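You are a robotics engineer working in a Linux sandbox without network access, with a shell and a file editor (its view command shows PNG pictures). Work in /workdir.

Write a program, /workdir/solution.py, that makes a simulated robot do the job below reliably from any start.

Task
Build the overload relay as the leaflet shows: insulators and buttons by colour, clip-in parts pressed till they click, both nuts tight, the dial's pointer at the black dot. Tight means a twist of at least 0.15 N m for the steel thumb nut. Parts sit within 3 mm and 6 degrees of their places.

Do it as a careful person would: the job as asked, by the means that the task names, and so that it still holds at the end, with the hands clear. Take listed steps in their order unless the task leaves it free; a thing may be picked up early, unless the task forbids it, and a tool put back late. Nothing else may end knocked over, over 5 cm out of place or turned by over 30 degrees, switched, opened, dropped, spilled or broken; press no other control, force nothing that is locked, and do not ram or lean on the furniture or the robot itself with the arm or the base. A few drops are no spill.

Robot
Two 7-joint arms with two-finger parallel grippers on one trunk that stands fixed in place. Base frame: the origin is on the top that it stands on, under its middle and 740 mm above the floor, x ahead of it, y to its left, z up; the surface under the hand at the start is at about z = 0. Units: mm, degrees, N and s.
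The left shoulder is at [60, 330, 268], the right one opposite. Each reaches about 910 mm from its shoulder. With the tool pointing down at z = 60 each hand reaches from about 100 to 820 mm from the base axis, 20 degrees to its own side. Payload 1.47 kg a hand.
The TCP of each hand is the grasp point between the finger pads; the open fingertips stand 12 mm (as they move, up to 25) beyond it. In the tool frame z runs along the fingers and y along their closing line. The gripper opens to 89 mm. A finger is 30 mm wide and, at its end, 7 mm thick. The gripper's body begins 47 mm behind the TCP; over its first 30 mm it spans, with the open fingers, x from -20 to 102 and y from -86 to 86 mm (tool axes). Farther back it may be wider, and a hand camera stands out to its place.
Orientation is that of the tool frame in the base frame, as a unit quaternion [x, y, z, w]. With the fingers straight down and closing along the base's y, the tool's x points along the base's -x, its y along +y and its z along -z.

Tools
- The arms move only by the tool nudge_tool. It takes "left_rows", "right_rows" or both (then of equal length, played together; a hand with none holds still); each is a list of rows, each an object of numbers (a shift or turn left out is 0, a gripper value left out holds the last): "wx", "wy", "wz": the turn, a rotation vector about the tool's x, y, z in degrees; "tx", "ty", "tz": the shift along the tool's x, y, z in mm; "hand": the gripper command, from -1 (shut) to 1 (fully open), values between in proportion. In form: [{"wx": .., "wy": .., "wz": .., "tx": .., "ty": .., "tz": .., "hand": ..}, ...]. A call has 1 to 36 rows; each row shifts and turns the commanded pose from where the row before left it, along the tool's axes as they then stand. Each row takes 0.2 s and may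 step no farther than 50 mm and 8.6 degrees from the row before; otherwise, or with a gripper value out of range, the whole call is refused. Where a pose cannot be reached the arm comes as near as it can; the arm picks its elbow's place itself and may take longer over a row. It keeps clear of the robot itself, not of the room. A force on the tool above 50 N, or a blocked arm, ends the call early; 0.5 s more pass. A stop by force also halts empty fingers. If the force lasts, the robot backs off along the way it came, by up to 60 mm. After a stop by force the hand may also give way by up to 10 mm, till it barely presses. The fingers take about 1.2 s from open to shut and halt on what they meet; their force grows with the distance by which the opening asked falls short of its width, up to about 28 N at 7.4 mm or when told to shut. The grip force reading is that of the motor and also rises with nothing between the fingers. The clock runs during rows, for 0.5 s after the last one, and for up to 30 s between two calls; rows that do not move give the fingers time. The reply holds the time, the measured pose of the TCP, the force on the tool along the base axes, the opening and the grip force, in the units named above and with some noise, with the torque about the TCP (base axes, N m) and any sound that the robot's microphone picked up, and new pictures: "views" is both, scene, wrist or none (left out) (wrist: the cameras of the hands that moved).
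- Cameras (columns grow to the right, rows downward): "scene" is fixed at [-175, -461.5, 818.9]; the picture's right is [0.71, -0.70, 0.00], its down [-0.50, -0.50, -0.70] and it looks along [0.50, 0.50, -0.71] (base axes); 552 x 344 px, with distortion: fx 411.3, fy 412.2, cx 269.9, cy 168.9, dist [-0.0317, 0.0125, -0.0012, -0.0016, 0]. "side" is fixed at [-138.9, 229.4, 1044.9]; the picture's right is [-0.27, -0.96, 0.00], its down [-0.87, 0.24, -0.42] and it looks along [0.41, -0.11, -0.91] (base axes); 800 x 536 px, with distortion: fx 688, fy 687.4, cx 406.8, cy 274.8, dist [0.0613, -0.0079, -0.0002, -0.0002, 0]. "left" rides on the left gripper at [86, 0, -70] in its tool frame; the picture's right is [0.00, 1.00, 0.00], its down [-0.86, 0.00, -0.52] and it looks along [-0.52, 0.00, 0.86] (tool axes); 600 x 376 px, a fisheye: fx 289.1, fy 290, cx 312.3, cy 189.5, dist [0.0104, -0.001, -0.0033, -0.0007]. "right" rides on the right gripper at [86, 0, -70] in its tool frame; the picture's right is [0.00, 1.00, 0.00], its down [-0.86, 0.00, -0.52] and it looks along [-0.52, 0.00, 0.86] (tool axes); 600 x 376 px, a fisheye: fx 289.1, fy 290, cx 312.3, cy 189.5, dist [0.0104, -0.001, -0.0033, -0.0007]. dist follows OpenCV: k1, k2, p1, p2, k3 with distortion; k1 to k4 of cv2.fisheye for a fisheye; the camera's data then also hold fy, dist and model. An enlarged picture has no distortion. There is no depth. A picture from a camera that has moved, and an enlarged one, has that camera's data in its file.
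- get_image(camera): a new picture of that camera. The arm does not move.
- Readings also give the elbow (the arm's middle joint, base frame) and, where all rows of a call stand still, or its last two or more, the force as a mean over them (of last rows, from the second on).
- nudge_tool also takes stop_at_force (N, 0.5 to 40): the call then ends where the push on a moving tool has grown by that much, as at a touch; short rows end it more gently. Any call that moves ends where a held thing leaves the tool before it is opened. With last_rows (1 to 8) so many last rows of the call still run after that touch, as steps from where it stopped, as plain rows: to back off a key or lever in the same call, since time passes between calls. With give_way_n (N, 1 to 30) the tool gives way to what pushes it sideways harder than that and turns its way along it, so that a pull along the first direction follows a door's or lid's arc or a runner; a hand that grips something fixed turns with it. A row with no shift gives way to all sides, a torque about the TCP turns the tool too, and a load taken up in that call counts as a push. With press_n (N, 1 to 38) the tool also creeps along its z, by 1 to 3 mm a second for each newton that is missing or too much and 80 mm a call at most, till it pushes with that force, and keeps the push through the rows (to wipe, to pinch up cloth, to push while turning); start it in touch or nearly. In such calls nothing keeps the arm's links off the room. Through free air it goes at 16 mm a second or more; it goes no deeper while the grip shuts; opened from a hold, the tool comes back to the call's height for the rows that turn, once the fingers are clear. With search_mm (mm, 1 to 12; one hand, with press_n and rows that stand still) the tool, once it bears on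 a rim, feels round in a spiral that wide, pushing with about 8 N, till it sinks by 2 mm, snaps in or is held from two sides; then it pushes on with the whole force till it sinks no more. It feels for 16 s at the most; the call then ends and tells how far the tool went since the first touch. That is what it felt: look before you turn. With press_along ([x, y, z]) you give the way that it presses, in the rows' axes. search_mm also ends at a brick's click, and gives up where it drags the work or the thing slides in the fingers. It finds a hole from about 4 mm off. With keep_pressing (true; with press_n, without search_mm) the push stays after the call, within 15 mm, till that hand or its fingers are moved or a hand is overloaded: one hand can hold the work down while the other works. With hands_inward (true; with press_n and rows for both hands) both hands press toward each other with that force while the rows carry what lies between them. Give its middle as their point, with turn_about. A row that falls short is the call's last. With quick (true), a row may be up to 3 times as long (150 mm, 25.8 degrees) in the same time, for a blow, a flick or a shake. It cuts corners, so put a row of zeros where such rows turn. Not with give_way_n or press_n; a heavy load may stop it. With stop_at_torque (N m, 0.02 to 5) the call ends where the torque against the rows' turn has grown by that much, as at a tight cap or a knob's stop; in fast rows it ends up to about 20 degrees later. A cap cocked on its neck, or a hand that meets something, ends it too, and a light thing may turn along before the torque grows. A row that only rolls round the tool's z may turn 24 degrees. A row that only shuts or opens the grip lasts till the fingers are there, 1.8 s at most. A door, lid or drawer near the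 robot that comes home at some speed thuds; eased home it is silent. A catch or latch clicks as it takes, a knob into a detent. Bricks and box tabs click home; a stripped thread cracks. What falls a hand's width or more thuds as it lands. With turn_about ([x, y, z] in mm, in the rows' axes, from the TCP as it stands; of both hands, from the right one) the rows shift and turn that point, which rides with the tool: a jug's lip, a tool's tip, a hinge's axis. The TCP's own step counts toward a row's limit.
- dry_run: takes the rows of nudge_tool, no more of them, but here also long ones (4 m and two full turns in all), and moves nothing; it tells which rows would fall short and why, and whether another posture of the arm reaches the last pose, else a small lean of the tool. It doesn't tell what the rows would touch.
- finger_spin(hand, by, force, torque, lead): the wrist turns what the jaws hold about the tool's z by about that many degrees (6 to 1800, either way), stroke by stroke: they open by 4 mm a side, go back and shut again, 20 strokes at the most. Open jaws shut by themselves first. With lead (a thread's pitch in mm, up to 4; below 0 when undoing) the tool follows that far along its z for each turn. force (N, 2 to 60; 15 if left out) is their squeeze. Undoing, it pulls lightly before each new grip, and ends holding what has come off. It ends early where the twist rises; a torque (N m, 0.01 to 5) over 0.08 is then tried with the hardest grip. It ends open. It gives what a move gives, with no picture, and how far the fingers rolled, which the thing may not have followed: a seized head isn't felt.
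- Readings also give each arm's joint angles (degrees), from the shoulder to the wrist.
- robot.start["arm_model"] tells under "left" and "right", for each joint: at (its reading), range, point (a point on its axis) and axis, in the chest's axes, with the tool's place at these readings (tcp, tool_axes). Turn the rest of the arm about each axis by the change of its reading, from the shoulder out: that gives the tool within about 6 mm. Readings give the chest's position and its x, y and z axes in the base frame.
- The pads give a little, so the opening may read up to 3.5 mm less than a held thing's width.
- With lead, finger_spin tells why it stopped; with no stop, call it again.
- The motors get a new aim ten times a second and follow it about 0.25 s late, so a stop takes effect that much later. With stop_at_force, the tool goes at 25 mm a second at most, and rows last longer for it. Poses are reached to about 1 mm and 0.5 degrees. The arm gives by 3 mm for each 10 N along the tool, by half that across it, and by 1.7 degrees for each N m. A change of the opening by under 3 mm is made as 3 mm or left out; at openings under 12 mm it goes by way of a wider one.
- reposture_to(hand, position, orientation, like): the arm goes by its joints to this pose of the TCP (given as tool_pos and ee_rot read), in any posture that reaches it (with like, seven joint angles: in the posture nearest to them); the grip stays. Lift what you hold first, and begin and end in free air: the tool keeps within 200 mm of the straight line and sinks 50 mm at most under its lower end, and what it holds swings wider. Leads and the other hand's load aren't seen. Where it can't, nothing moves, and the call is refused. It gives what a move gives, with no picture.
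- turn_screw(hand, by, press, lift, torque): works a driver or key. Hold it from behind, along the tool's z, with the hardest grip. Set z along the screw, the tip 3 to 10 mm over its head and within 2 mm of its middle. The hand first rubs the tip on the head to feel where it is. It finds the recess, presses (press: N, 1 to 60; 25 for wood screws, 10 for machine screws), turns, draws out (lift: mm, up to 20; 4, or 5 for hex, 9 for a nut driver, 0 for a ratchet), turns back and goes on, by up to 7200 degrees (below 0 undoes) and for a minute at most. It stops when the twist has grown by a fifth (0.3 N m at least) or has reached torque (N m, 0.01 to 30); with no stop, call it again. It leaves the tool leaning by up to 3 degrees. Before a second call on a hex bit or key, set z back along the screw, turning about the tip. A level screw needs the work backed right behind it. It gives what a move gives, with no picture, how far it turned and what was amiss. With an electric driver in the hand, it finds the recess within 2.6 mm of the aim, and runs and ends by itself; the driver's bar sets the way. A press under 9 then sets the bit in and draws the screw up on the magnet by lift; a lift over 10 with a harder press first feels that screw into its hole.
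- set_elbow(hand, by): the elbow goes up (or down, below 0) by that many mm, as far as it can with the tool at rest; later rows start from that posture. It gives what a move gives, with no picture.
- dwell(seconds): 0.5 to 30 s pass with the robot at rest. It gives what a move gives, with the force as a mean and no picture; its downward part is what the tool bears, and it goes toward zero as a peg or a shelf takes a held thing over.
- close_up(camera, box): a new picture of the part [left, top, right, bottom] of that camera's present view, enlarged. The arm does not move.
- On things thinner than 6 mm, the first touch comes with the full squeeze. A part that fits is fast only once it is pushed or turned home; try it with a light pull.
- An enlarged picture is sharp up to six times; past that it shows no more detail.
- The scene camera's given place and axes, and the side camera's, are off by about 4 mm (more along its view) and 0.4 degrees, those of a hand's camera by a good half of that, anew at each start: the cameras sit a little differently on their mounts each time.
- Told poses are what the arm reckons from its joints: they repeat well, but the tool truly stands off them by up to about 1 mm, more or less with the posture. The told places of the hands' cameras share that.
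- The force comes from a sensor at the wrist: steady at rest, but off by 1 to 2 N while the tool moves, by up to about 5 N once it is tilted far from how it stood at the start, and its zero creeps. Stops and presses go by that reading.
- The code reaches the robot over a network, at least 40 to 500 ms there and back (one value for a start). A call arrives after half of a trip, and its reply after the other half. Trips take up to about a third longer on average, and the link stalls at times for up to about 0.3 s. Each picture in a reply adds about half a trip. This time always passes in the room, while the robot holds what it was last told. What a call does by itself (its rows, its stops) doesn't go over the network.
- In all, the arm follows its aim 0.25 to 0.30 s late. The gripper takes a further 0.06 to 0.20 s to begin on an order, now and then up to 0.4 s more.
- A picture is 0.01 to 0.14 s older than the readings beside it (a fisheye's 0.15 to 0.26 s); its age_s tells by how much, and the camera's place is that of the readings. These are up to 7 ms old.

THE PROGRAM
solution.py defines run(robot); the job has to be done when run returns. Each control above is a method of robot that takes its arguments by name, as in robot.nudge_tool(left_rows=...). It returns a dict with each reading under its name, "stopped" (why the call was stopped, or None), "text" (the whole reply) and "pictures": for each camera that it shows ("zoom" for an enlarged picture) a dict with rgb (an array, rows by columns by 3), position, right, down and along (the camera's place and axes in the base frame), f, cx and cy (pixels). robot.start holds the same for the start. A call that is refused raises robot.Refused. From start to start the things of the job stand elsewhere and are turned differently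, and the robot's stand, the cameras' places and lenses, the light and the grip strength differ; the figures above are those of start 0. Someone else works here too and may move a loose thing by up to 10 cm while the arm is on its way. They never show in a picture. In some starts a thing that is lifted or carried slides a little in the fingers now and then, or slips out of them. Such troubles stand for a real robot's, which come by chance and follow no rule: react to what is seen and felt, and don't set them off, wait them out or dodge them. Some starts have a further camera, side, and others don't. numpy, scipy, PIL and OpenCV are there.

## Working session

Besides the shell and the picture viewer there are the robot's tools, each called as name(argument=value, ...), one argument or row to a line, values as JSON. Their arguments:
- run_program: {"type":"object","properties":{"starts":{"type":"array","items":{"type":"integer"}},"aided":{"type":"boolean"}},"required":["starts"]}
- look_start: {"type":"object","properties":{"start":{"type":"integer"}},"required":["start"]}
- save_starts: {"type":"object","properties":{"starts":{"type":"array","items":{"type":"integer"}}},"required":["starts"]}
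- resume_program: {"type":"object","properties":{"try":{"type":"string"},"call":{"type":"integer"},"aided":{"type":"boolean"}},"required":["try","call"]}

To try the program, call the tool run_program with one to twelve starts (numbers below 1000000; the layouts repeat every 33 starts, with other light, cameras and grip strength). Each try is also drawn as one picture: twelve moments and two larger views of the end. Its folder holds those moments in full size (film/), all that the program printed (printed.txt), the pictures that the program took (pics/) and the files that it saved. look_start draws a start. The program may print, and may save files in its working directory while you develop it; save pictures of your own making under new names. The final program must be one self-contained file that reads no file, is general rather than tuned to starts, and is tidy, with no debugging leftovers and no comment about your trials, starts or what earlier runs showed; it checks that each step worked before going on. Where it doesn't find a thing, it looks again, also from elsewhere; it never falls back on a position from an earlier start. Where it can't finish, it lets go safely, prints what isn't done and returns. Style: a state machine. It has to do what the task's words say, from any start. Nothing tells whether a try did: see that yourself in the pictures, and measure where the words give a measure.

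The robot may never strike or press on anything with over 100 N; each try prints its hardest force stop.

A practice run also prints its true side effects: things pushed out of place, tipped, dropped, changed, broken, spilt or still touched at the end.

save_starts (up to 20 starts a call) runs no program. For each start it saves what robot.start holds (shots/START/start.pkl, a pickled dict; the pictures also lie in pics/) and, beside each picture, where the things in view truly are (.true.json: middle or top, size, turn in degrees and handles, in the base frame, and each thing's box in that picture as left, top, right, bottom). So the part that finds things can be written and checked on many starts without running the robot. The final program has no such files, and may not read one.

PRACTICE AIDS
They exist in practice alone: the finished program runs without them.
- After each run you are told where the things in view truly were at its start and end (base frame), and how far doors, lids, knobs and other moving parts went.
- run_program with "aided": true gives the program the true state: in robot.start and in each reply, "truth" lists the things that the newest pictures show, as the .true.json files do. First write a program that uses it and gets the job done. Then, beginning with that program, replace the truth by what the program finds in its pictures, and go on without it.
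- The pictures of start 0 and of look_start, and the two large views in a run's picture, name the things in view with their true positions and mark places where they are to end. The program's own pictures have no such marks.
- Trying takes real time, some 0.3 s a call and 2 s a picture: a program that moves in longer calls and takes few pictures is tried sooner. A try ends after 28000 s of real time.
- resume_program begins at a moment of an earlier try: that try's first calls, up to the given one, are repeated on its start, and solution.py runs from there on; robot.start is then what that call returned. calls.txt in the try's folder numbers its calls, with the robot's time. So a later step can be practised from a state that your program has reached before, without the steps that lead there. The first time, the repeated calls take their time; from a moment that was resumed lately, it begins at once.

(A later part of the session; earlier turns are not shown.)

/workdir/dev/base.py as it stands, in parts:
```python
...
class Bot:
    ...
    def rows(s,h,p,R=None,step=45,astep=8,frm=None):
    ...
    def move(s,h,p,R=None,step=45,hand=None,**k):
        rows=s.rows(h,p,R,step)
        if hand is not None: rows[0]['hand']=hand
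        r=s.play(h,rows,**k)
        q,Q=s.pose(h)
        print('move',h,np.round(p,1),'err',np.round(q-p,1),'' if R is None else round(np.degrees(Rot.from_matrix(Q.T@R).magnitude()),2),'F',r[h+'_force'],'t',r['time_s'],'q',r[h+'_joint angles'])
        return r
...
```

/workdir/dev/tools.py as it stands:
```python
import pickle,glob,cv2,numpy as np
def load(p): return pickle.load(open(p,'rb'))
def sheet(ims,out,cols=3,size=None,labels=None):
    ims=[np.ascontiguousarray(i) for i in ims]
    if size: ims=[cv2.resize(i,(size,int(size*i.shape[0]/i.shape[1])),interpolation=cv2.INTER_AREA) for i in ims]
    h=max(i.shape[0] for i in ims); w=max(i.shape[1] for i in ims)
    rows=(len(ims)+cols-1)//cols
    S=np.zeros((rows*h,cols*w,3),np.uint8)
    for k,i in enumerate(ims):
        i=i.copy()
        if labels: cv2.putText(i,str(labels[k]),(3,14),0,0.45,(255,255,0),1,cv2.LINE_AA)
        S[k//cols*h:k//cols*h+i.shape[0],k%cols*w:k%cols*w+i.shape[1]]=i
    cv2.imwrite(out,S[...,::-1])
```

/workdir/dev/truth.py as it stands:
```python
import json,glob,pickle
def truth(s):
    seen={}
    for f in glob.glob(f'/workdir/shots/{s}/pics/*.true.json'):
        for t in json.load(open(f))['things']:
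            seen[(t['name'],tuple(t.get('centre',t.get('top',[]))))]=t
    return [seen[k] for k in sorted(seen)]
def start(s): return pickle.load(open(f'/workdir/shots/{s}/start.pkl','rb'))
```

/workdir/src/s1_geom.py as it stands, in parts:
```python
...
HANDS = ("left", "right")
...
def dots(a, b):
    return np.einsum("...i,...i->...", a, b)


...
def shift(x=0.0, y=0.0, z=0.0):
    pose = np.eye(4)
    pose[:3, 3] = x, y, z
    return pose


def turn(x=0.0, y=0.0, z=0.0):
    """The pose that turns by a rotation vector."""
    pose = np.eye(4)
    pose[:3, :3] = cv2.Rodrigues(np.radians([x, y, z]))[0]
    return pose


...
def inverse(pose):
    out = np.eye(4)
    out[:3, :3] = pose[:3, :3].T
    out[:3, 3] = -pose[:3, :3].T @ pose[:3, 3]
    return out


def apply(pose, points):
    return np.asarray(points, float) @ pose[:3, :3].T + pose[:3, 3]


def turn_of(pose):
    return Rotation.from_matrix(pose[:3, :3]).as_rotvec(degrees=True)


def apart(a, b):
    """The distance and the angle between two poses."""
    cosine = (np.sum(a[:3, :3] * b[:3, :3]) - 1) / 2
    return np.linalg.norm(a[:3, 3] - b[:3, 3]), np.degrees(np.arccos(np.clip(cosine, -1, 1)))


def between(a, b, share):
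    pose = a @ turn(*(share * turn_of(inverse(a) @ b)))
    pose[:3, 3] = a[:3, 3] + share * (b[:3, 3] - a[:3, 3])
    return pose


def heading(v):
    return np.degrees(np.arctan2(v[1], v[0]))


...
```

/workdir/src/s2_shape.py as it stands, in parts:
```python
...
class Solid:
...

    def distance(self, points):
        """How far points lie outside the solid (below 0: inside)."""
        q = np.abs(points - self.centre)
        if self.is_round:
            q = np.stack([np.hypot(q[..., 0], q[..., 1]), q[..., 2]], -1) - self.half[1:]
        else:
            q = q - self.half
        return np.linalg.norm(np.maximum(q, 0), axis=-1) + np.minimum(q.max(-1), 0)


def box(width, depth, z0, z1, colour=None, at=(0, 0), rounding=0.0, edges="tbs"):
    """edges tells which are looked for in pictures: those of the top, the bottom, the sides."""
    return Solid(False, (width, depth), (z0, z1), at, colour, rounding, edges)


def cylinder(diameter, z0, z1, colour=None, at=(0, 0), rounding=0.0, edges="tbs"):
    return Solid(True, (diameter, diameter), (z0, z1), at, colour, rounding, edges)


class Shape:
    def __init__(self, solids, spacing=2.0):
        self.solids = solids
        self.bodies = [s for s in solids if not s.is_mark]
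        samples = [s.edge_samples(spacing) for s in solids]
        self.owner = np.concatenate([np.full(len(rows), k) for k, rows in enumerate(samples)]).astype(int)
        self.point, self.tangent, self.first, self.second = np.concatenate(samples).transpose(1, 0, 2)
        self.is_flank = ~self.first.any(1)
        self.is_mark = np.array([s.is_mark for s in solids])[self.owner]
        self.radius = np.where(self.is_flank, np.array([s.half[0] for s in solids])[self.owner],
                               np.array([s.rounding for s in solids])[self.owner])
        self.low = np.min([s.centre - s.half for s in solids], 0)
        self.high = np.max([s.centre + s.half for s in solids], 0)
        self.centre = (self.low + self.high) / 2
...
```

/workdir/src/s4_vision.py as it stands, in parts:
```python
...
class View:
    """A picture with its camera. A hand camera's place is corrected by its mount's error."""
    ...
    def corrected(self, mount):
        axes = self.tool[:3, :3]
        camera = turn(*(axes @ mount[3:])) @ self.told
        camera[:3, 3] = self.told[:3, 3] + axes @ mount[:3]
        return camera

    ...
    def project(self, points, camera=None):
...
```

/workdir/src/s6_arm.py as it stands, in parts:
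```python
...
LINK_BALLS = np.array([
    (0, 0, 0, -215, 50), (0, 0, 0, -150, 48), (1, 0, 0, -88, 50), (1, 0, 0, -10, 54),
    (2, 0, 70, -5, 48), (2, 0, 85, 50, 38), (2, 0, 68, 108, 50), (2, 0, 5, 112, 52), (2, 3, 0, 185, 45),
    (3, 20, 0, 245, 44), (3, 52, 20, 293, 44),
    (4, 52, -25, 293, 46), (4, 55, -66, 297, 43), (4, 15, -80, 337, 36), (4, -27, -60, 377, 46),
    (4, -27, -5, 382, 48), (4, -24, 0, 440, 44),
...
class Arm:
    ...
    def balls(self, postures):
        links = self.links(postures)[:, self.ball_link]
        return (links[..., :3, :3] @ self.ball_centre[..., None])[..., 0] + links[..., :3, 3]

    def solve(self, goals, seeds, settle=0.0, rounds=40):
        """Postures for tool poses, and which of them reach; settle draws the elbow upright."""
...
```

View /tmp/a.png

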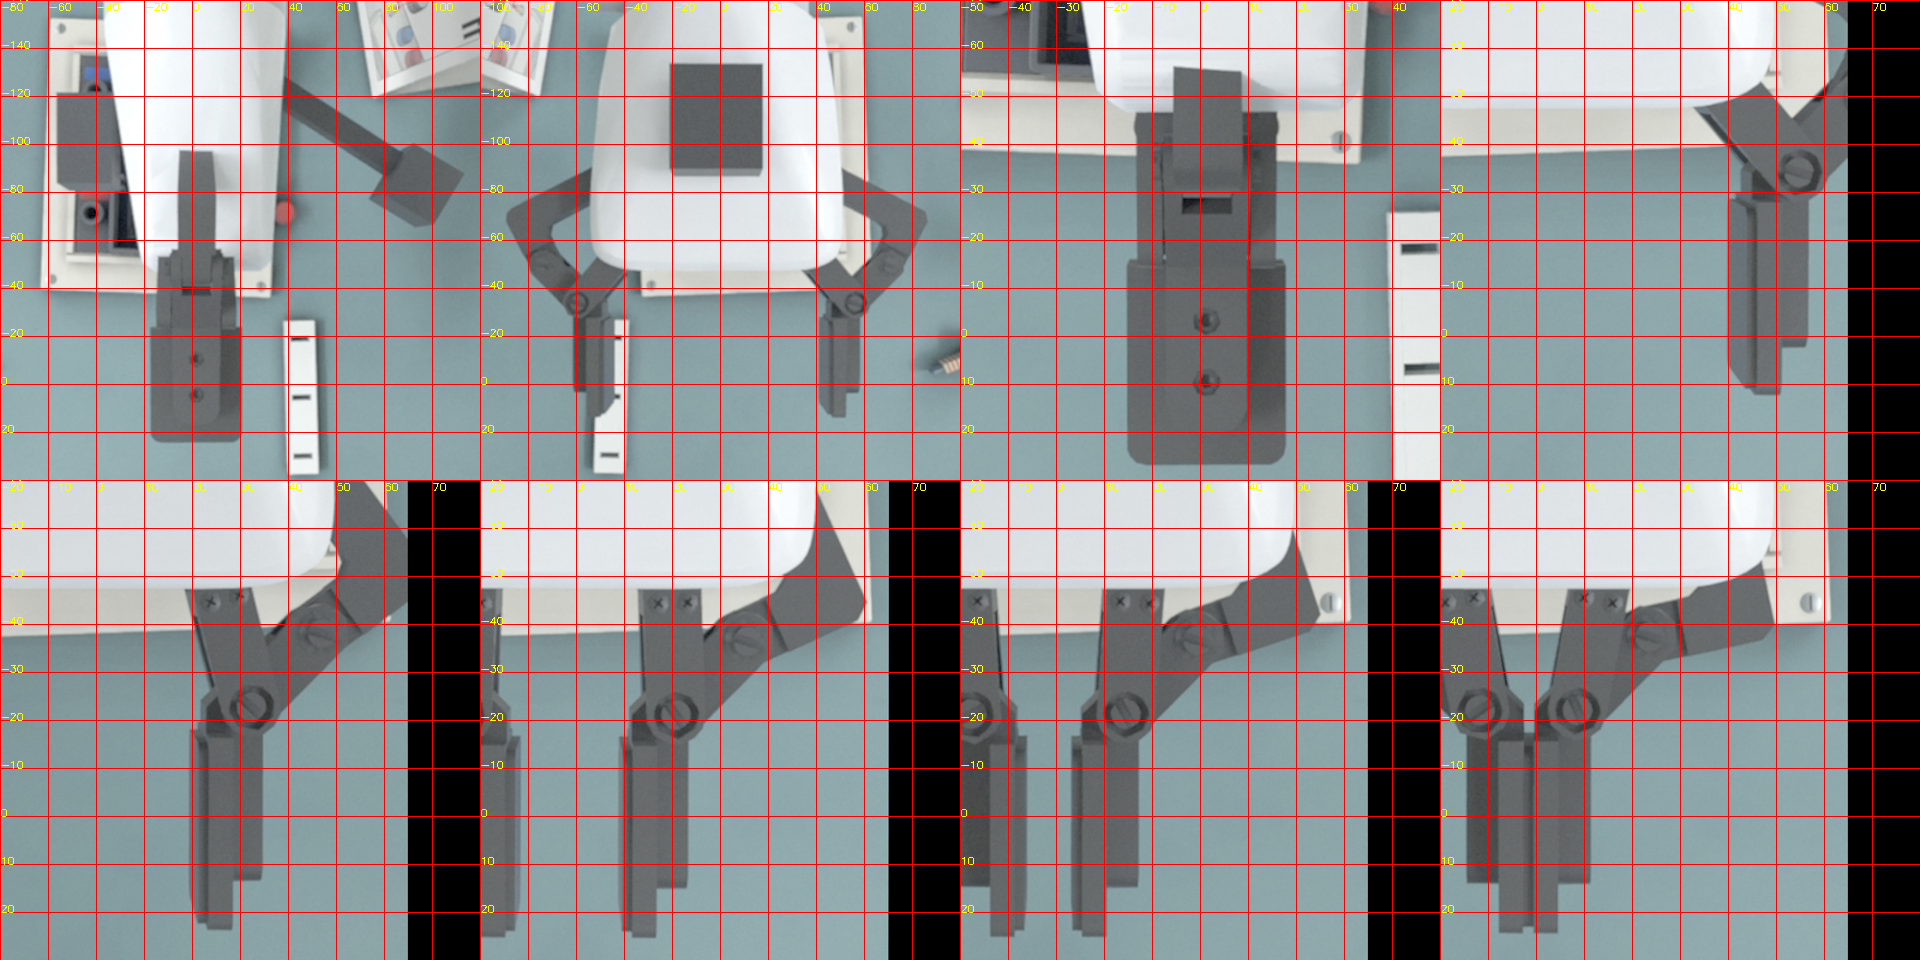

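View /tmp/b.png

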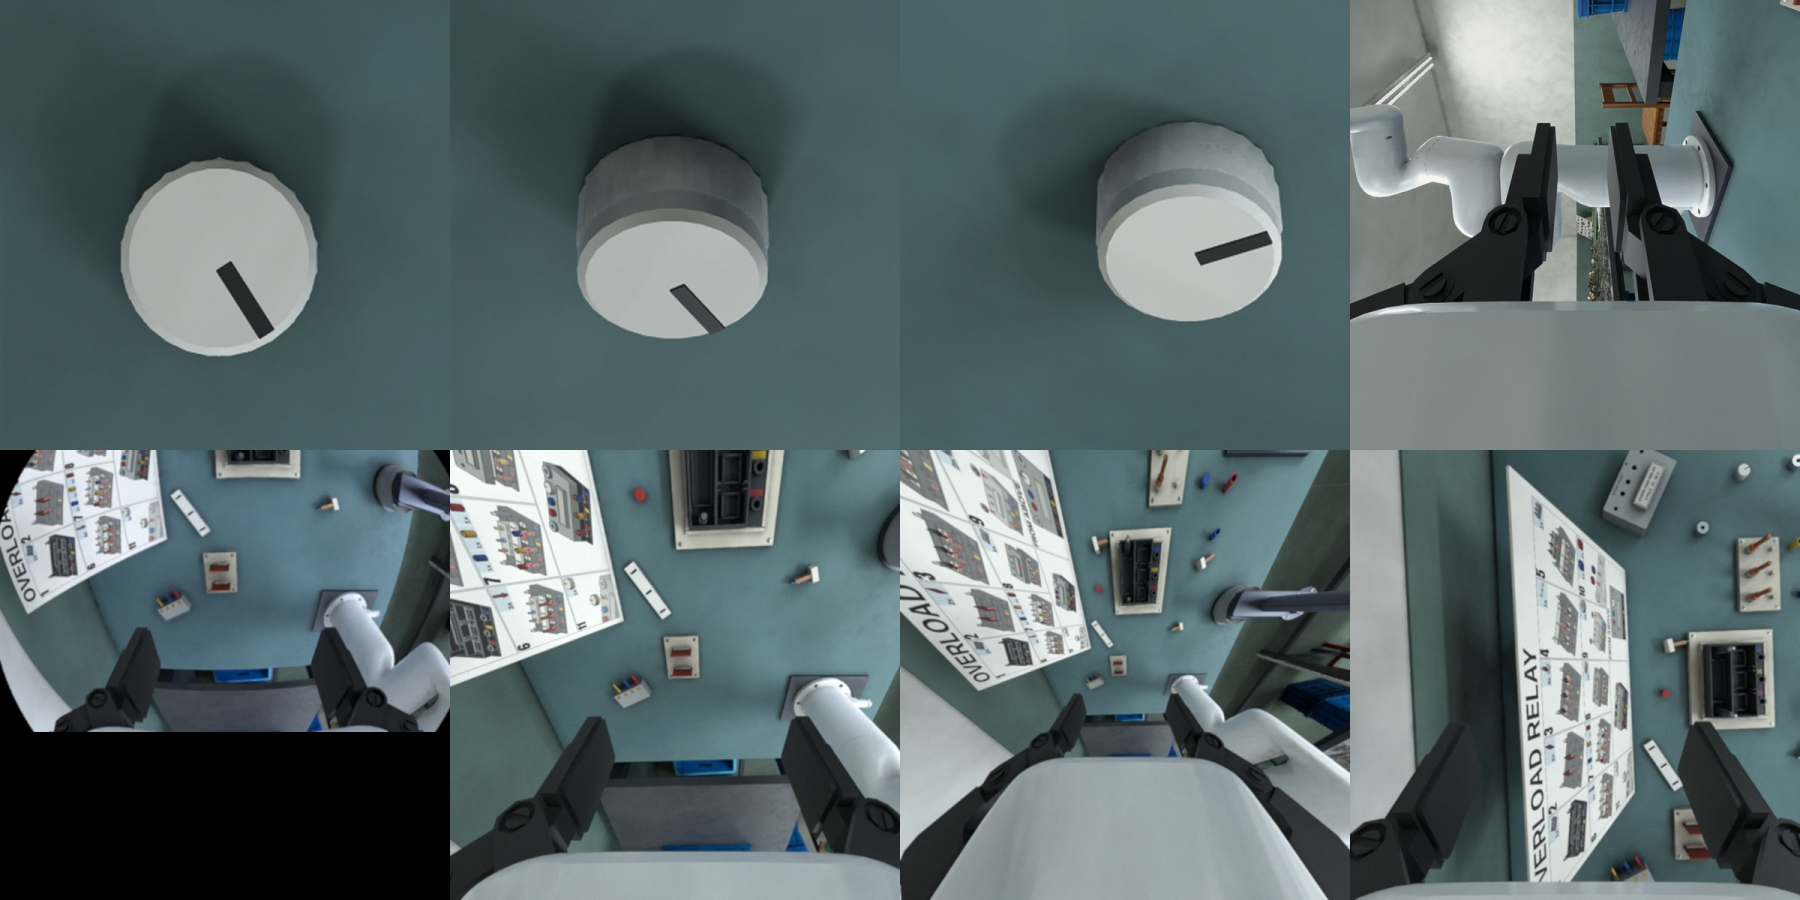

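```bash
cd /workdir/dev
cat > t7.py <<'E'
from vt import *
from truth import *
import json
def frame(s):
    T=truth(s); p=np.mean([t['centre'] for t in T if t['name']=='copper pin'],0); b=np.mean([t['centre'] for t in T if 'barrier' in t['name']],0)
    yaw=heading(p-b)-heading([195+289.5,-38-83])
    return shift(p[0],p[1],p[2]-35)@turn(z=yaw)@shift(-195,38)
def proj(P,X):
    v=(X-P['position'])@np.array([P['right'],P['down'],P['along']]).T
    f=v[...,:2]/np.maximum(v[...,2:],1); r2=np.minimum((f**2).sum(-1,keepdims=True),2); d=P['dist']
    return f*(1+d[0]*r2+d[1]*r2*r2)*[P['f'],P['fy']]+[P['cx'],P['cy']]
if __name__=='__main__':
    from scipy.optimize import least_squares
    P=json.load(open('../runs/004_start0/pics/002_zoom.json')); P['rgb']=np.zeros((538,800,3),np.uint8); v=View(P); F=frame(0)
    def corners(x): return apply(shift(x[0],x[1],2)@turn(z=x[2])@turn(x=x[3]),[(-x[4]/2,x[5],0),(x[4]/2,x[5],0),(x[4]/2,0,0),(-x[4]/2,0,0)])
    r=least_squares(lambda x:(v.project(apply(F,corners(x)))-[(36,162),(637,13),(697,386),(189,531)]).ravel(),[0,170,0,60,400,300]); print(r.x.round(1),r.fun.round(1),corners(r.x).round())
    ims=[];L=[]
    for s in [1,2,4,6,8,11,14,20,23,25,12,17,21,28,31]:
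        F=frame(s); P=start(s)['pictures']['side']
        u,w=np.meshgrid(np.arange(-700,700,3.6),np.arange(600,-500,-3.6)); im=P['rgb'].copy()
        cv2.polylines(im,[proj(P,apply(F,corners(r.x))).astype(np.int32)],True,(255,0,0),2)
        ims.append(cv2.remap(im,proj(P,apply(F,np.stack([u,w,0*u],-1))).astype(np.float32),None,1)); L.append(s)
        cv2.line(ims[-1],(0,int(200/3.6)),(400,int(200/3.6)),(0,255,0),1)
    sheet(ims,'/tmp/a.png',5,None,L)
    rel={}
    for s in range(33):
        for t in truth(s): rel.setdefault(t['name'],[]).append([*apply(inverse(frame(s)),t['centre']),t['tilt']])
    for n,a in rel.items(): a=np.array(a); print(n,a.min(0).round(),a.max(0).round(),(a[:,3]>0).sum(),len(a), (a[:,2]>15).sum())
E
python3 t7.py
```

```text
[-95.  182.    1.8  59.8 420.1 301. ] [-0.1  0.1 -0.1 -0.   0.1  0.1  0.1 -0.2] [[-310.  327.  262.]
 [ 110.  340.  262.]
 [ 115.  189.    2.]
 [-305.  175.    2.]]
bimetal heater [-405. -240.    9.   95.] [116. 273.   9.  95.] 99 99 0
blue insulator [ -16. -221.    6.    0.] [208. 133.  22.  90.] 4 33 1
copper pin [151. -39.  35.   0.] [239. -37.  35.   0.] 0 99 99
grey contact block [-431. -275.   12.   90.] [ 71. 207.  12.  90.] 33 33 0
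grey relay cover [  -5. -187.   19.    0.] [479. 186.  20.   0.] 0 33 33
red insulator [  55. -285.    6.    0.] [294. 120.  20.  90.] 2 33 6
red phase barrier [-313.   83.   25.    0.] [-267.   83.   25.    0.] 0 66 66
steel thumb nut [ 144. -281.    6.    0.] [485. 104.   7.   0.] 0 66 0
white trip bar [-441. -230.    4.    0.] [ 96. 228.   4.   0.] 0 33 0
yellow insulator [ 120. -279.    6.    0.] [314. 139.  20.  90.] 2 33 3
```

View /tmp/a.png

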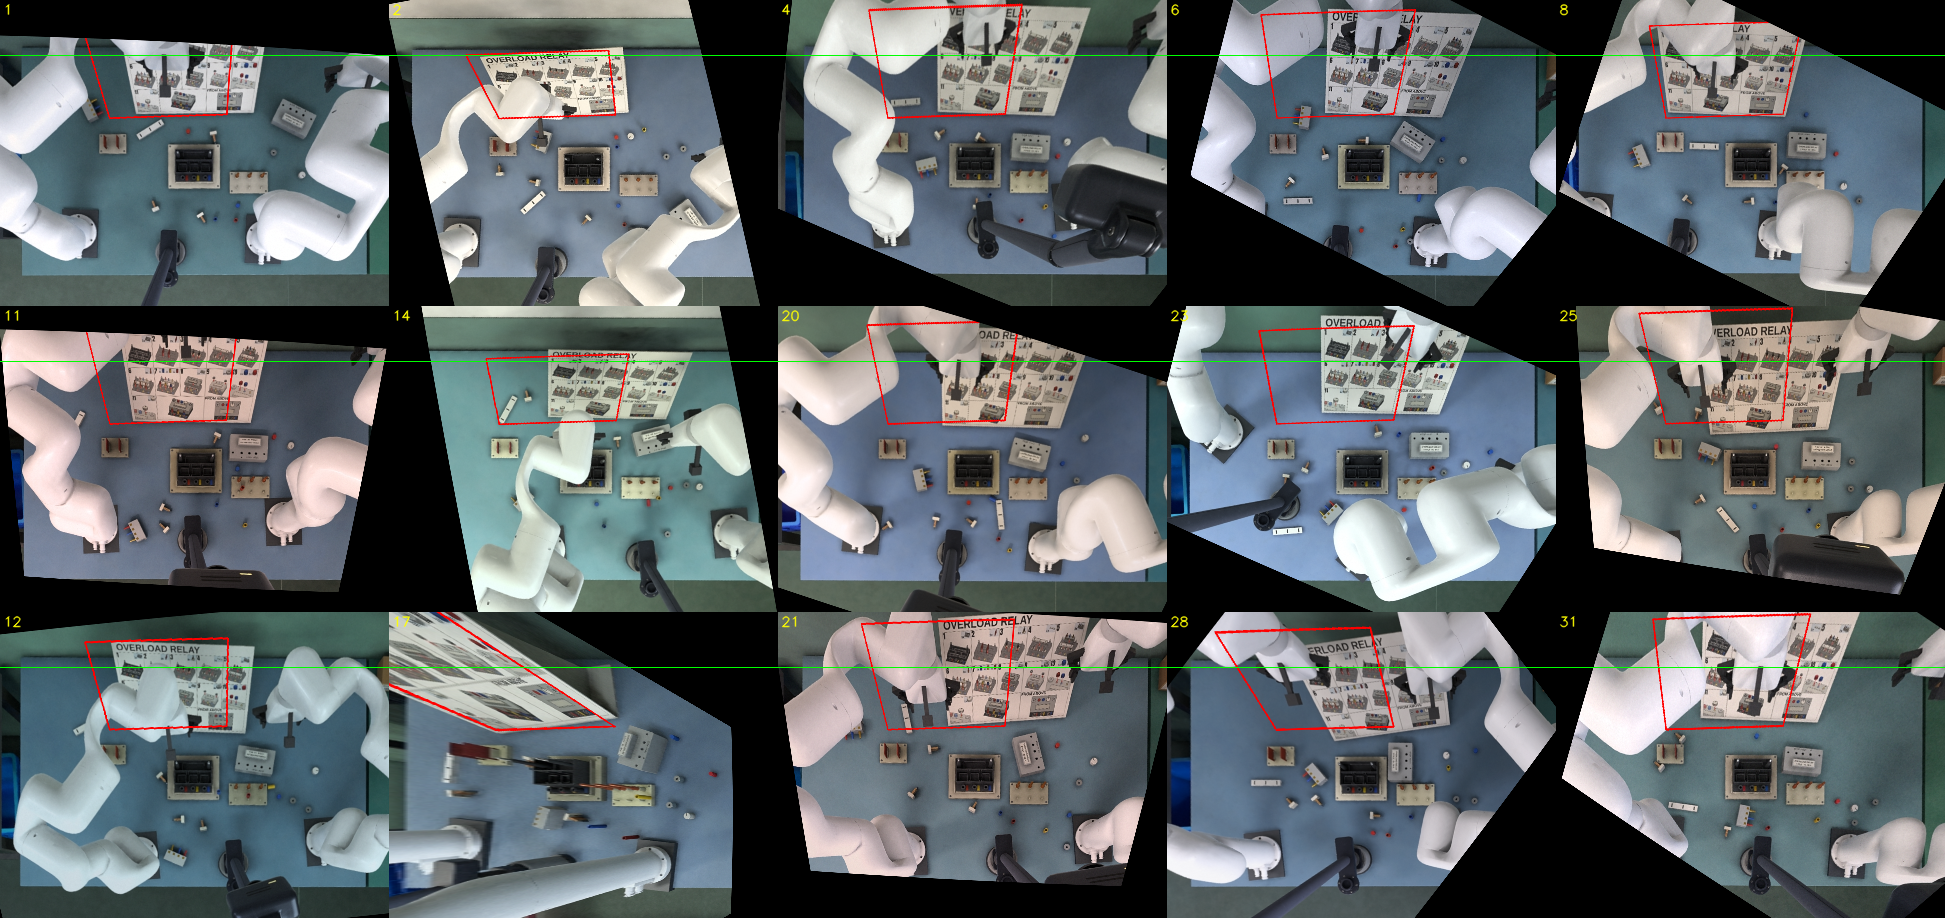

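```bash
cd /workdir/src
cat > s3_models.py <<'E'
# ---------------------------------------------------------------------------------------
# The bench and the parts. The bench frame lies on the table under the fixture's middle,
# x to the right, y toward the wall. A part's frame lies under its middle, as it is built in.
# ---------------------------------------------------------------------------------------

SIDES = (-1, 1)
POLES = (-40.0, 0.0, 40.0)
PHASES = ("red", "yellow", "blue")
STEMS = (-26.0, -3.0, 24.0)
STUDS = (-55.0, 55.0)
PIN_ROW, HEATER_ROW, STUD_ROW = -43.0, -6.5, 34.0
FLOOR = 15.0
TABLE_LOW, TABLE_HIGH = np.array([-615, -385]), np.array([615, 425])


def plate(width, depth, height):
    corners = [(i * (width / 2 - 7), j * (depth / 2 - 7)) for i in SIDES for j in SIDES]
    return ([box(width, depth, 0, height, "cream", rounding=1.0)]
            + [cylinder(7.5, height + 0.2, height + 0.2, "grey", at) for at in corners])


FIXTURE = Shape(
    plate(184, 156, 10)
    + [box(145, 121, 10, 15, "cream", edges=""), box(132, 108, 10, 15.2, "black", edges=""),
       box(132, 84, 10, 36, "black", (0, 12), 0.8, "t")]
    + [cylinder(16, 15, 27.2, "black", (u, PIN_ROW), 0.8, "ts") for u in POLES]
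    + [cylinder(10.8, 27.3, 27.3, "black", (u, PIN_ROW)) for u in POLES]
    + [box(8, 18, 15.4, 15.4, colour, (u + 14, PIN_ROW)) for u, colour in zip(POLES, PHASES)]
    + [cylinder(11, 15, 62, "black", (u, STUD_ROW), 0.5, "ts") for u in STUDS]
    + [cylinder(6, 62, 74.7, "grey", (u, STUD_ROW), 1.0, "ts") for u in STUDS], 3.0)
PIN_STAND = Shape(plate(136, 76, 8)
                  + [cylinder(16, 8, 20, "cream", (u, 20), 0.5, "ts") for u in (-44, 0, 44)]
                  + [cylinder(7.5, 8, 18, "cream", (u, -20), 0.5, "ts") for u in (-44, 0, 44)], 3.0)
BARRIER_STAND = Shape(plate(96, 68, 8) + [box(10, 30, 8, 16, "cream", (u, 0), edges="") for u in (-22, 22)], 3.0)
PIN_STAND_AT, BARRIER_STAND_AT = shift(195, -58), shift(-290, 83)
LEAFLET = Shape([box(420, 300, -3, 0, "white", (0, 150), edges="t")], 12.0)
LEAFLET_LEAN = shift(z=2) @ turn(x=60)
LEAFLET_PROP = Shape([box(420, 160, 0, 6, "white", (0, 80), edges=""), box(420, 90, 0, 110, "white", (0, 110), edges="")])
ARM_FOOT = Shape([box(160, 130, 0, 8, "black", (-12, 0), edges=""), cylinder(128, 0, 22, "white", edges=""),
                  box(60, 60, 0, 65, "white", (-70, 0), edges="")])
MAST_FOOT = Shape([cylinder(112, 0, 105, "black", edges=""), box(165, 62, 100, 122, "black", (-12, 0), edges="")])
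MAST = Shape([cylinder(44, 0, 900, "black", edges="")])
MAST_AT = shift(3, 0, 110) @ turn(y=-14)

BARRIER = Shape([box(3, 40, 0, 34, "rust", rounding=0.6)], 1.5)
HEATER = Shape([box(24, 20, 0, 10, "white", rounding=1.0), box(6.0, 16, 10, 35, "copper", rounding=0.5, edges="t"),
                box(1.6, 12, 35, 42.5, "steel", edges="s"), box(1.6, 9, 42.5, 44, "steel", edges="t")]
               + [box(6.8, 16.8, z - 0.8, z + 0.8, "copper", rounding=0.3) for z in 12.7 + 3.22 * np.arange(7)]
               + [cylinder(4.8, 10.2, 10.2, "yellow", (8 * i, 0)) for i in SIDES], 1.5)
TRIP_BAR = Shape([box(104, 20, 0, 8, "white")] + [box(4, 13.2, 8, 8, "black", (u, 0)) for u in POLES])
BLOCK = Shape([box(72, 24, 0, 36, "grey", rounding=1.0), box(4, 8, 0, 14, "grey", (38, 0))]
              + [cylinder(6, 36, 59, colour, (u, 0), 0.5, "ts") for u, colour in zip(STEMS, ("red", "blue", "yellow"))])
PIN = Shape([cylinder(8, 0, 14, "copper", rounding=1.5, edges="bs"), cylinder(13, 14, 20, "copper", rounding=0.2),
             cylinder(8, 20, 53.7, "copper", rounding=1.5, edges="ts")], 1.0)
COVER = Shape([box(132, 84, 0, 29, "grey", edges="tb"), box(78, 26, 29, 39, "grey", (3, -15), 1.0, "ts"),
               box(71.3, 20, 39.2, 39.2, "white", (3, -15)), cylinder(4.4, 29.1, 29.1, "black", (24, 37.5))]
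              + [cylinder(7.2, 29, 29, "black", (u, 22)) for u in STUDS]
              + [cylinder(9, 29, 29, "black", (u, 22)) for u in STEMS])
NUT = Shape([cylinder(21.3, 2, 12, "grey"), cylinder(12, 0, 2, "grey", edges=""), cylinder(8.15, 12, 12, "black")], 1.0)
INSULATOR = Shape([cylinder(12.6, 0, 24, "blue", rounding=0.3), cylinder(10.2, 24, 24, "black")], 1.0)
BUTTON = Shape([cylinder(15, 0, 15, "red", rounding=1.0)], 1.0)
DIAL = Shape([cylinder(21.5, 0, 15, "white"), cylinder(19.6, 15, 16, "white", edges="t"), box(1.8, 8.5, 16.3, 16.3, "black", (0, 5.3))], 1.0)


def fingertip(gap):
    """How far the fingertips stand beyond the TCP at an opening."""
    return np.sqrt(53 ** 2 - (gap / 2 - 9.5) ** 2) - 28


def hand_shape(gap):
    """What of the hand can hide something from its own camera."""
    tip = fingertip(gap)
    solids = [box(60, 104, -150, -47, at=(5, 0), edges="")]
    for side in SIDES:
        solids += [box(32, 6.5, tip - 42, tip, at=(0, side * (gap / 2 + 3.25)), edges=""),
                   box(24, 12.5, tip - 42, tip - 10, at=(0, side * (gap / 2 + 6.25)), edges=""),
                   box(32, 20, tip - 80, tip - 39, at=(0, side * (gap / 2 + 10)), edges=""),
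                   box(22, 52, tip - 90, tip - 48, at=(0, side * (gap / 2 + 26)), edges="")]
    return Shape(solids)


def hand_balls(gap):
    """Rows of centre and radius that fill the hand, in the tool frame."""
    tip, half = fingertip(gap), gap / 2
    finger = ([(x, half + 3, tip - z, 3) for x in np.linspace(-13, 13, 7) for z in (3, 8)]
              + [(x, half + 6.3, tip - z, 6.3) for x in (-10, 0, 10) for z in (15, 22, 29, 36)]
              + [(x, half + 10.5, tip - 46, 8) for x in (-8, 8)]
              + [(0, half + 25, tip - 60, 11), (0, half + 38, tip - 75, 15)])
    body = ([(x, y, -60, 13) for x in (-11, 5, 21) for y in np.linspace(-39, 39, 5)]
            + [(3, y, -85, 31) for y in (-23, 0, 23)] + [(1, y, -120, 38) for y in (-14, 14)]
            + [(-45, y, z, 16) for y in (-8, 8) for z in (-93, -110)]
            + [(92, 0, -82, 19), (72, 0, -100, 10), (55, 0, -112, 10)])
    return np.concatenate([finger, np.array(finger) * (1, -1, 1, 1), body])


E
python3 - <<'E'
p='s2_shape.py'; s=open(p).read()
s=s.replace('''    def distance(self, points):
        return np.min([s.distance(points) for s in self.bodies], 0)
''','''    def distance(self, points):
        return np.min([s.distance(points) for s in self.bodies], 0)

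    def lowest(self, pose):
        """The height of its lowest point."""
        up = pose[2, :3]
        depths = [s.half[0] * np.hypot(*up[:2]) + s.half[2] * abs(up[2]) if s.is_round else s.half @ np.abs(up)
                  for s in self.bodies]
        return pose[2, 3] + min(s.centre @ up - depth for s, depth in zip(self.bodies, depths))

    def balls(self):
        """Rows of centre and radius that roughly fill its bounding box."""
        radius = max(5.0, np.min(self.high - self.low) / 2)
        inner = np.maximum((self.high - self.low) / 2 - 0.7 * radius, 0)
        axes = [np.linspace(-h, h, int(1.5 * h / radius) + 2) for h in inner]
        return np.array([(*(self.centre + p), radius) for p in itertools.product(*axes)])
''')
open(p,'w').write(s)
E
cat > s7_plan.py <<'E'
# ---------------------------------------------------------------------------------------
# The world as the robot knows it, and ways through it
# ---------------------------------------------------------------------------------------

TRAVEL_MARGIN = 14.0
LENS = np.array([86.0, 0.0, -70.0])
POINTING_DOWN = turn(y=180)


class Trouble(Exception):
    """A step did not work out."""


class World:
    def __init__(self, arms):
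        self.bench = None
        self.robot_fittings = [(MAST_FOOT, np.eye(4)), (MAST, MAST_AT)]
        self.robot_fittings += [(ARM_FOOT, shift(*arm.shoulder[:2])) for arm in arms.values()]
        self.stands, self.leaflet, self.things = [], [], []

    def bodies(self, but=None):
        loose = [(thing.kind.shape, thing.pose) for thing in self.things if thing is not but]
        return self.robot_fittings + self.stands + self.leaflet + loose

    def clearance(self, balls, but=None):
        """How far each group of balls (centre and radius) is from all that stands still."""
        centres, radii = balls[..., :3], balls[..., 3]
        free = centres[..., 2] - radii
        if self.bench is not None:
            local = apply(inverse(self.bench), centres)
            free = np.minimum(local[..., 2], TABLE_HIGH[1] - local[..., 1]) - radii
        for shape, pose in self.bodies(but):
            offset = centres - apply(pose, shape.centre)
            near = dots(offset, offset) < (shape.reach + radii + 50) ** 2
            if near.any():
                distance = shape.distance(apply(inverse(pose), centres[near])) - radii[near]
                free[near] = np.minimum(free[near], distance - shape.leeway)
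        return np.minimum((free - 0.12 * (radii - 3)).min(-1), 50)


def carry_balls(poses, balls):
    """The balls of the tool frame, at each of several tool poses."""
    centres = np.einsum("nij,kj->nki", poses[:, :3, :3], balls[:, :3]) + poses[:, None, :3, 3]
    return np.concatenate([centres, np.broadcast_to(balls[:, 3:], (*centres.shape[:2], 1))], -1)


def ball_gap(first, second):
    a, b = first[..., :3], second[..., :3]
    square = dots(a, a)[..., None] + dots(b, b)[..., None, :] - 2 * a @ np.swapaxes(b, -1, -2)
    return (np.sqrt(np.maximum(square, 0)) - first[..., 3, None] - second[..., None, :, 3]).min((-1, -2))


class Planner:
    """Postures and paths of one arm, with a given opening and load, while the other one rests."""

    SEEDS = np.array([(0, 0, 0, 110, 0, 70, 0), (0, 10, 0, 100, 90, 80, 0), (0, 10, 0, 100, -90, 80, 0),
                      (0, 30, 0, 70, 0, 140, 0), (0, 10, 0, 130, 0, -20, 0), (0, 20, 0, 90, 160, -60, 0),
                      (0, 20, 0, 90, -160, -60, 0)], float)

    def __init__(self, arm, world, other_balls, load_balls, but=None):
        self.arm, self.world, self.other, self.load, self.but = arm, world, other_balls, load_balls, but

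    def clearance(self, postures):
        links = self.arm.balls(postures)
        hand = carry_balls(self.arm.tools(postures), self.load)
        link = self.arm.ball_link
        moving = np.concatenate([links[:, link >= 2], hand], 1)
        own = np.minimum(ball_gap(hand, links[:, link <= 4]), ball_gap(links[:, link >= 5], links[:, link <= 2]))
        wrist = ball_gap(hand, links[:, link == 5]) + 5
        return np.min([self.world.clearance(moving, self.but), own - 8, wrist, ball_gap(moving, self.other) - 20], 0)

    def strain(self, postures):
        """How awkward postures are: near joint limits, stretched, or with the elbow swung out."""
        room = np.minimum(postures - self.arm.low, self.arm.high - postures)
        return ((np.maximum(1 - room / 25, 0) ** 2).sum(-1) * 3 + np.maximum(1 - postures[..., 3] / 55, 0) * 4
                + np.abs(postures[..., 2]) / 90 + np.abs(postures[..., 4]) / 250
                + np.maximum(1 - np.abs(postures[..., 5]) / 25, 0))

    def postures(self, goals):
        """Postures that reach tool poses, and the number of the pose that each one reaches."""
        which = np.repeat(np.arange(len(goals)), len(self.SEEDS))
        seeds = np.tile(self.SEEDS, (len(goals), 1))
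        wrist = goals[which, :3, 3] - 240 * goals[which, :3, 2] - self.arm.shoulder
        seeds[:, 0] = heading(wrist.T) * self.arm.axes[0, 2]
        tools = self.arm.tools(seeds)
        roll = np.arctan2(dots(tools[:, :3, 1], goals[which, :3, 0]), dots(tools[:, :3, 0], goals[which, :3, 0]))
        seeds[:, 6] = np.degrees(roll) * self.arm.axes[6, 2]
        postures, reached = self.arm.solve(goals[which], seeds, settle=0.3, rounds=30)
        return postures[reached], which[reached]

    def approach(self, tracks, costs, margin=0.3):
        """The best of several straight tracks of tool poses, each from its innermost pose outward.

        Gives its number, its cost and the posture in free air, over its outer end, to enter it from.
        """
        tracks = np.asarray(tracks)
        postures, which = self.postures(tracks[:, 0])
        cost = np.asarray(costs, float)[which]
        worst = np.zeros(len(which))
        best = None
        stages = [(k, 0) for k in range(tracks.shape[1])] + [(-1, rise) for rise in range(25, 200, 25)]
        for count, (k, rise) in enumerate(stages):
            if not len(which):
                break
            moved, reached = self.arm.solve(shift(z=rise) @ tracks[which, k], postures, rounds=6)
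            free = self.clearance(moved)
            worst = np.maximum(worst, self.strain(moved))
            keep = reached & (free > margin) & (np.abs(moved - postures).max(1) < 35)
            if count >= tracks.shape[1] - 1:
                done = keep & (free > TRAVEL_MARGIN + 4)
                total = np.where(done, cost + worst + rise / 150, np.inf)
                if done.any() and (best is None or total.min() < best[1]):
                    best = which[total.argmin()], total.min(), moved[total.argmin()]
                keep &= ~done
            postures, which, cost, worst = moved[keep], which[keep], cost[keep], worst[keep]
        return best

    def is_free(self, start, end, margin):
        count = int(np.abs(end - start) @ (1, 1, 1, 1, 0.6, 0.6, 0.3) / 2.5) + 2
        postures = np.linspace(start, end, count + 1)[1:]
        return all(self.clearance(part).min() > margin for part in (postures[count // 2 % 6::6], postures))

    def path(self, start, end):
        """Postures from which straight moves of the joints lead to the end."""
        margin = min(TRAVEL_MARGIN, self.clearance(np.array([start, end])).min() - 2)
        if self.is_free(start, end, margin):
            return [end]
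        ends = np.array([start, end])
        for rise in (50, 120, 220):
            lifted, reached = self.arm.solve(shift(z=rise) @ self.arm.tools(ends), ends, rounds=12)
            way = [start, *np.where(reached[:, None], lifted, ends), end]
            if all(self.is_free(a, b, margin) for a, b in zip(way, way[1:])):
                return self.shortened(way, margin)
        return self.shortened(self.explored(start, end, margin), margin)

    def explored(self, start, end, margin):
        """A way found by growing random trees of postures from both ends."""
        random = np.random.default_rng(1)
        trees = [[[start]], [[end]]]
        low = np.maximum(np.minimum(start, end) - (50, 60, 25, 60, 40, 50, 30), self.arm.low + 5)
        high = np.minimum(np.maximum(start, end) + (50, 20, 25, 20, 40, 50, 30), self.arm.high - 5)
        for _ in range(400):
            posture = random.uniform(low, high)
            if self.clearance(posture[None])[0] < 25:
                continue
            joined = []
            for tree in trees:
                for way in sorted(tree, key=lambda way: np.abs(way[-1] - posture).sum())[:2]:
                    if self.is_free(way[-1], posture, margin):
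                        tree.append(way + [posture])
                        joined.append(tree[-1])
                        break
            if len(joined) == 2:
                return joined[0] + joined[1][-2::-1]
        raise Trouble("no free way for the arm")

    def shortened(self, way, margin):
        kept, here = [], 0
        while here < len(way) - 1:
            here = next(k for k in range(len(way) - 1, here, -1)
                        if k == here + 1 or self.is_free(way[here], way[k], margin))
            kept.append(way[here])
        return kept


def looking_poses(target, distance, slants, sight=24.0):
    """Tool poses whose camera sees a point, from all round; sight is its angle off the tool's z."""
    lens = shift(z=-distance) @ turn(y=sight) @ shift(*-LENS)
    return np.array([shift(*target) @ turn(z=yaw) @ POINTING_DOWN @ turn(y=-slant) @ lens
                     for slant in slants for yaw in range(0, 360, 20)])


E
cat > s8_rig.py <<'E'
# ---------------------------------------------------------------------------------------
# The robot: readings, moves and pictures
# ---------------------------------------------------------------------------------------

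WIDEST = 88.8


def row_of(move):
    return dict(zip(("tx", "ty", "tz", "wx", "wy", "wz"), map(float, (*move[:3, 3], *turn_of(move)))))


class Rig:
    def __init__(self, robot):
        self.robot, self.reading = robot, robot.start
        self.arms = {hand: Arm(hand, robot.start) for hand in HANDS}
        self.world = World(self.arms)
        self.lenses = {hand: View(robot.start["pictures"][hand], self.tool(hand)) for hand in HANDS}
        self.mounts = {hand: np.zeros(6) for hand in HANDS}
        self.rests = {hand: self.posture(hand) for hand in HANDS}
        self.loads = dict.fromkeys(HANDS)
        self.heard = []

    def tool(self, hand):
        pose = shift(*self.reading[f"{hand}_tool_pos"])
        pose[:3, :3] = Rotation.from_quat(self.reading[f"{hand}_ee_rot"]).as_matrix()
        return pose

    def posture(self, hand):
        return np.array(self.reading[f"{hand}_joint angles"])

    def gap(self, hand):
        return self.reading[f"{hand}_finger_gap"]

    def force(self, hand):
        return np.array(self.reading[f"{hand}_force"])

    def call(self, control, **arguments):
        self.reading = getattr(self.robot, control)(**arguments)
        return self.reading

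    def play(self, hand, rows, **options):
        """Plays rows; tells why they were stopped, if they were."""
        for first in range(0, len(rows), 36):
            if self.call("nudge_tool", **{f"{hand}_rows": rows[first:first + 36]}, **options)["stopped"]:
                break
        return self.reading["stopped"]

    def rows_to(self, hand, goal, pace):
        here = self.tool(hand)
        distance, angle = apart(here, goal)
        poses = [between(here, goal, s) for s in np.linspace(0, 1, int(max(distance / pace, angle / 6)) + 2)]
        return [row_of(inverse(a) @ b) for a, b in zip(poses, poses[1:])]

    def glide(self, hand, goal, pace=20.0):
        """Moves the tool in a straight line through free air."""
        if self.play(hand, self.rows_to(hand, goal, pace)):
            raise Trouble(f"the {hand} hand was stopped on its way")

    def settle(self, hand, goal):
        """Takes out what a move has left of the way to its goal."""
        for _ in range(3):
            distance, angle = apart(self.tool(hand) @ shift(z=30), goal @ shift(z=30))
            if distance < 0.25 and angle < 0.3:
                break
            self.glide(hand, goal, 10.0)

    def grip(self, hand, gap):
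        self.play(hand, [{"hand": float(np.clip(2 * gap / WIDEST - 1, -1, 1))}])

    def balls(self, hand, posture):
        arm = self.arms[hand]
        return np.concatenate([arm.balls(posture[None])[0],
                               carry_balls(arm.tools(posture[None]), hand_balls(self.gap(hand)))[0]])

    def planner(self, hand, gap=None, load=None, but=None, other_posture=None):
        """load is a shape and its pose in the tool frame; but is a thing that is no obstacle."""
        other = HANDS[hand == "left"]
        balls = hand_balls(self.gap(hand) if gap is None else gap)
        if load is not None:
            balls = np.concatenate([balls, carry_balls(load[1][None], load[0].balls())[0]])
        other_balls = self.balls(other, self.rests[other] if other_posture is None else other_posture)
        return Planner(self.arms[hand], self.world, other_balls, balls, but)

    def travel(self, hand, posture):
        """Sends the other arm to rest, then this one to a posture."""
        other = HANDS[hand == "left"]
        self.swing(other, self.rests[other])
        self.swing(hand, posture)

    def swing(self, hand, goal):
        arm, start = self.arms[hand], self.posture(hand)
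        distance, angle = apart(*arm.tools(np.array([start, goal])))
        if distance < 3 and angle < 1.5 and np.abs(arm.balls(start[None]) - arm.balls(goal[None])).max() < 30:
            return
        planner = self.planner(hand, load=self.loads[hand], other_posture=self.posture(HANDS[hand == "left"]))
        pending = planner.path(start, goal)
        while pending:
            tools = arm.tools(np.linspace(start, pending[0], 13))
            places = tools[:, :3, 3]
            bow = np.linalg.norm(places - np.linspace(places[0], places[-1], 13), axis=1).max()
            if bow > 110 or places[:, 2].min() < min(places[0, 2], places[-1, 2]) - 25:
                pending.insert(0, (start + pending[0]) / 2)
                continue
            start = pending.pop(0)
            try:
                self.call("reposture_to", hand=hand, position=places[-1].tolist(), like=start.tolist(),
                          orientation=Rotation.from_matrix(tools[-1, :3, :3]).as_quat().tolist())
            except self.robot.Refused as refusal:
                raise Trouble(f"the {hand} arm can't go there: {refusal}") from refusal
            astray = np.abs(arm.balls(self.posture(hand)[None]) - arm.balls(start[None])).max() > 40
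            if self.reading["stopped"] or astray:
                raise Trouble(f"the {hand} arm did not get where it was sent")

    def snap(self, hand, target, width):
        """An enlarged picture of a hand's camera, about that many mm wide round a point."""
        lens, tool = self.lenses[hand], self.tool(hand)
        camera = tool @ inverse(lens.tool) @ lens.corrected(self.mounts[hand])
        half = np.clip(lens.focal[0] * np.arctan(width / 2 / np.linalg.norm(target - camera[:3, 3])), 30, 180)
        middle = np.clip(lens.project(target, camera), half, lens.size - half)
        corners = np.round([*(middle - half), *(middle + half)]).astype(int).tolist()
        picture = self.robot.close_up(camera=hand, box=corners)["pictures"]["zoom"]
        view = View(picture, tool, self.gap(hand), self.mounts[hand])
        view.arm_balls = np.concatenate([self.arms[hand].balls(self.posture(hand)[None])[0],
                                         self.balls(HANDS[hand == "left"], self.posture(HANDS[hand == "left"]))])
        return view

    def look_from(self, hands, poses, costs):
        """Brings the hand that suits best to one of the poses, and tells which hand."""
        options = []
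        for hand in hands:
            planner = self.planner(hand)
            postures, which = planner.postures(poses)
            if len(which):
                cost = costs[which] + planner.strain(postures) + np.abs(postures - self.posture(hand)).max(1) / 200
                cost[planner.clearance(postures) < TRAVEL_MARGIN + 8] = np.inf
                options += [(cost.min(), hand, postures[cost.argmin()])] if cost.min() < np.inf else []
        if not options:
            raise Trouble("no hand can look from there")
        _, hand, posture = min(options, key=lambda option: option[0])
        self.travel(hand, posture)
        return hand


E
python3 - <<'E'
p='s6_arm.py'; s=open(p).read()
s=s.replace('''        return (links[..., :3, :3] @ self.ball_centre[..., None])[..., 0] + links[..., :3, 3]
''','''        centres = (links[..., :3, :3] @ self.ball_centre[..., None])[..., 0] + links[..., :3, 3]
        return np.concatenate([centres, np.broadcast_to(LINK_BALLS[:, 4:], (*centres.shape[:2], 1))], -1)
''')
open(p,'w').write(s)
p='s2_shape.py'; s=open(p).read()
s=s.replace('''class Shape:
    def __init__(self, solids, spacing=2.0):
        self.solids = solids
''','''class Shape:
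    """Solids joined to one thing; leeway is how much more room than its size it is given."""

    def __init__(self, solids, spacing=2.0, leeway=0.0):
        self.solids, self.leeway = solids, leeway
''')
open(p,'w').write(s)
p='s3_models.py'; s=open(p).read()
s=s.replace('edges="t")], 12.0)','edges="t")], 12.0, leeway=6)').replace('(0, 110), edges="")])','(0, 110), edges="")], leeway=4)').replace('(-12, 0), edges="")])\nMAST =','(-12, 0), edges="")], leeway=8)\nMAST =').replace('900, "black", edges="")])','900, "black", edges="")], leeway=10)')
open(p,'w').write(s)
E
```

```text
(no output)
```

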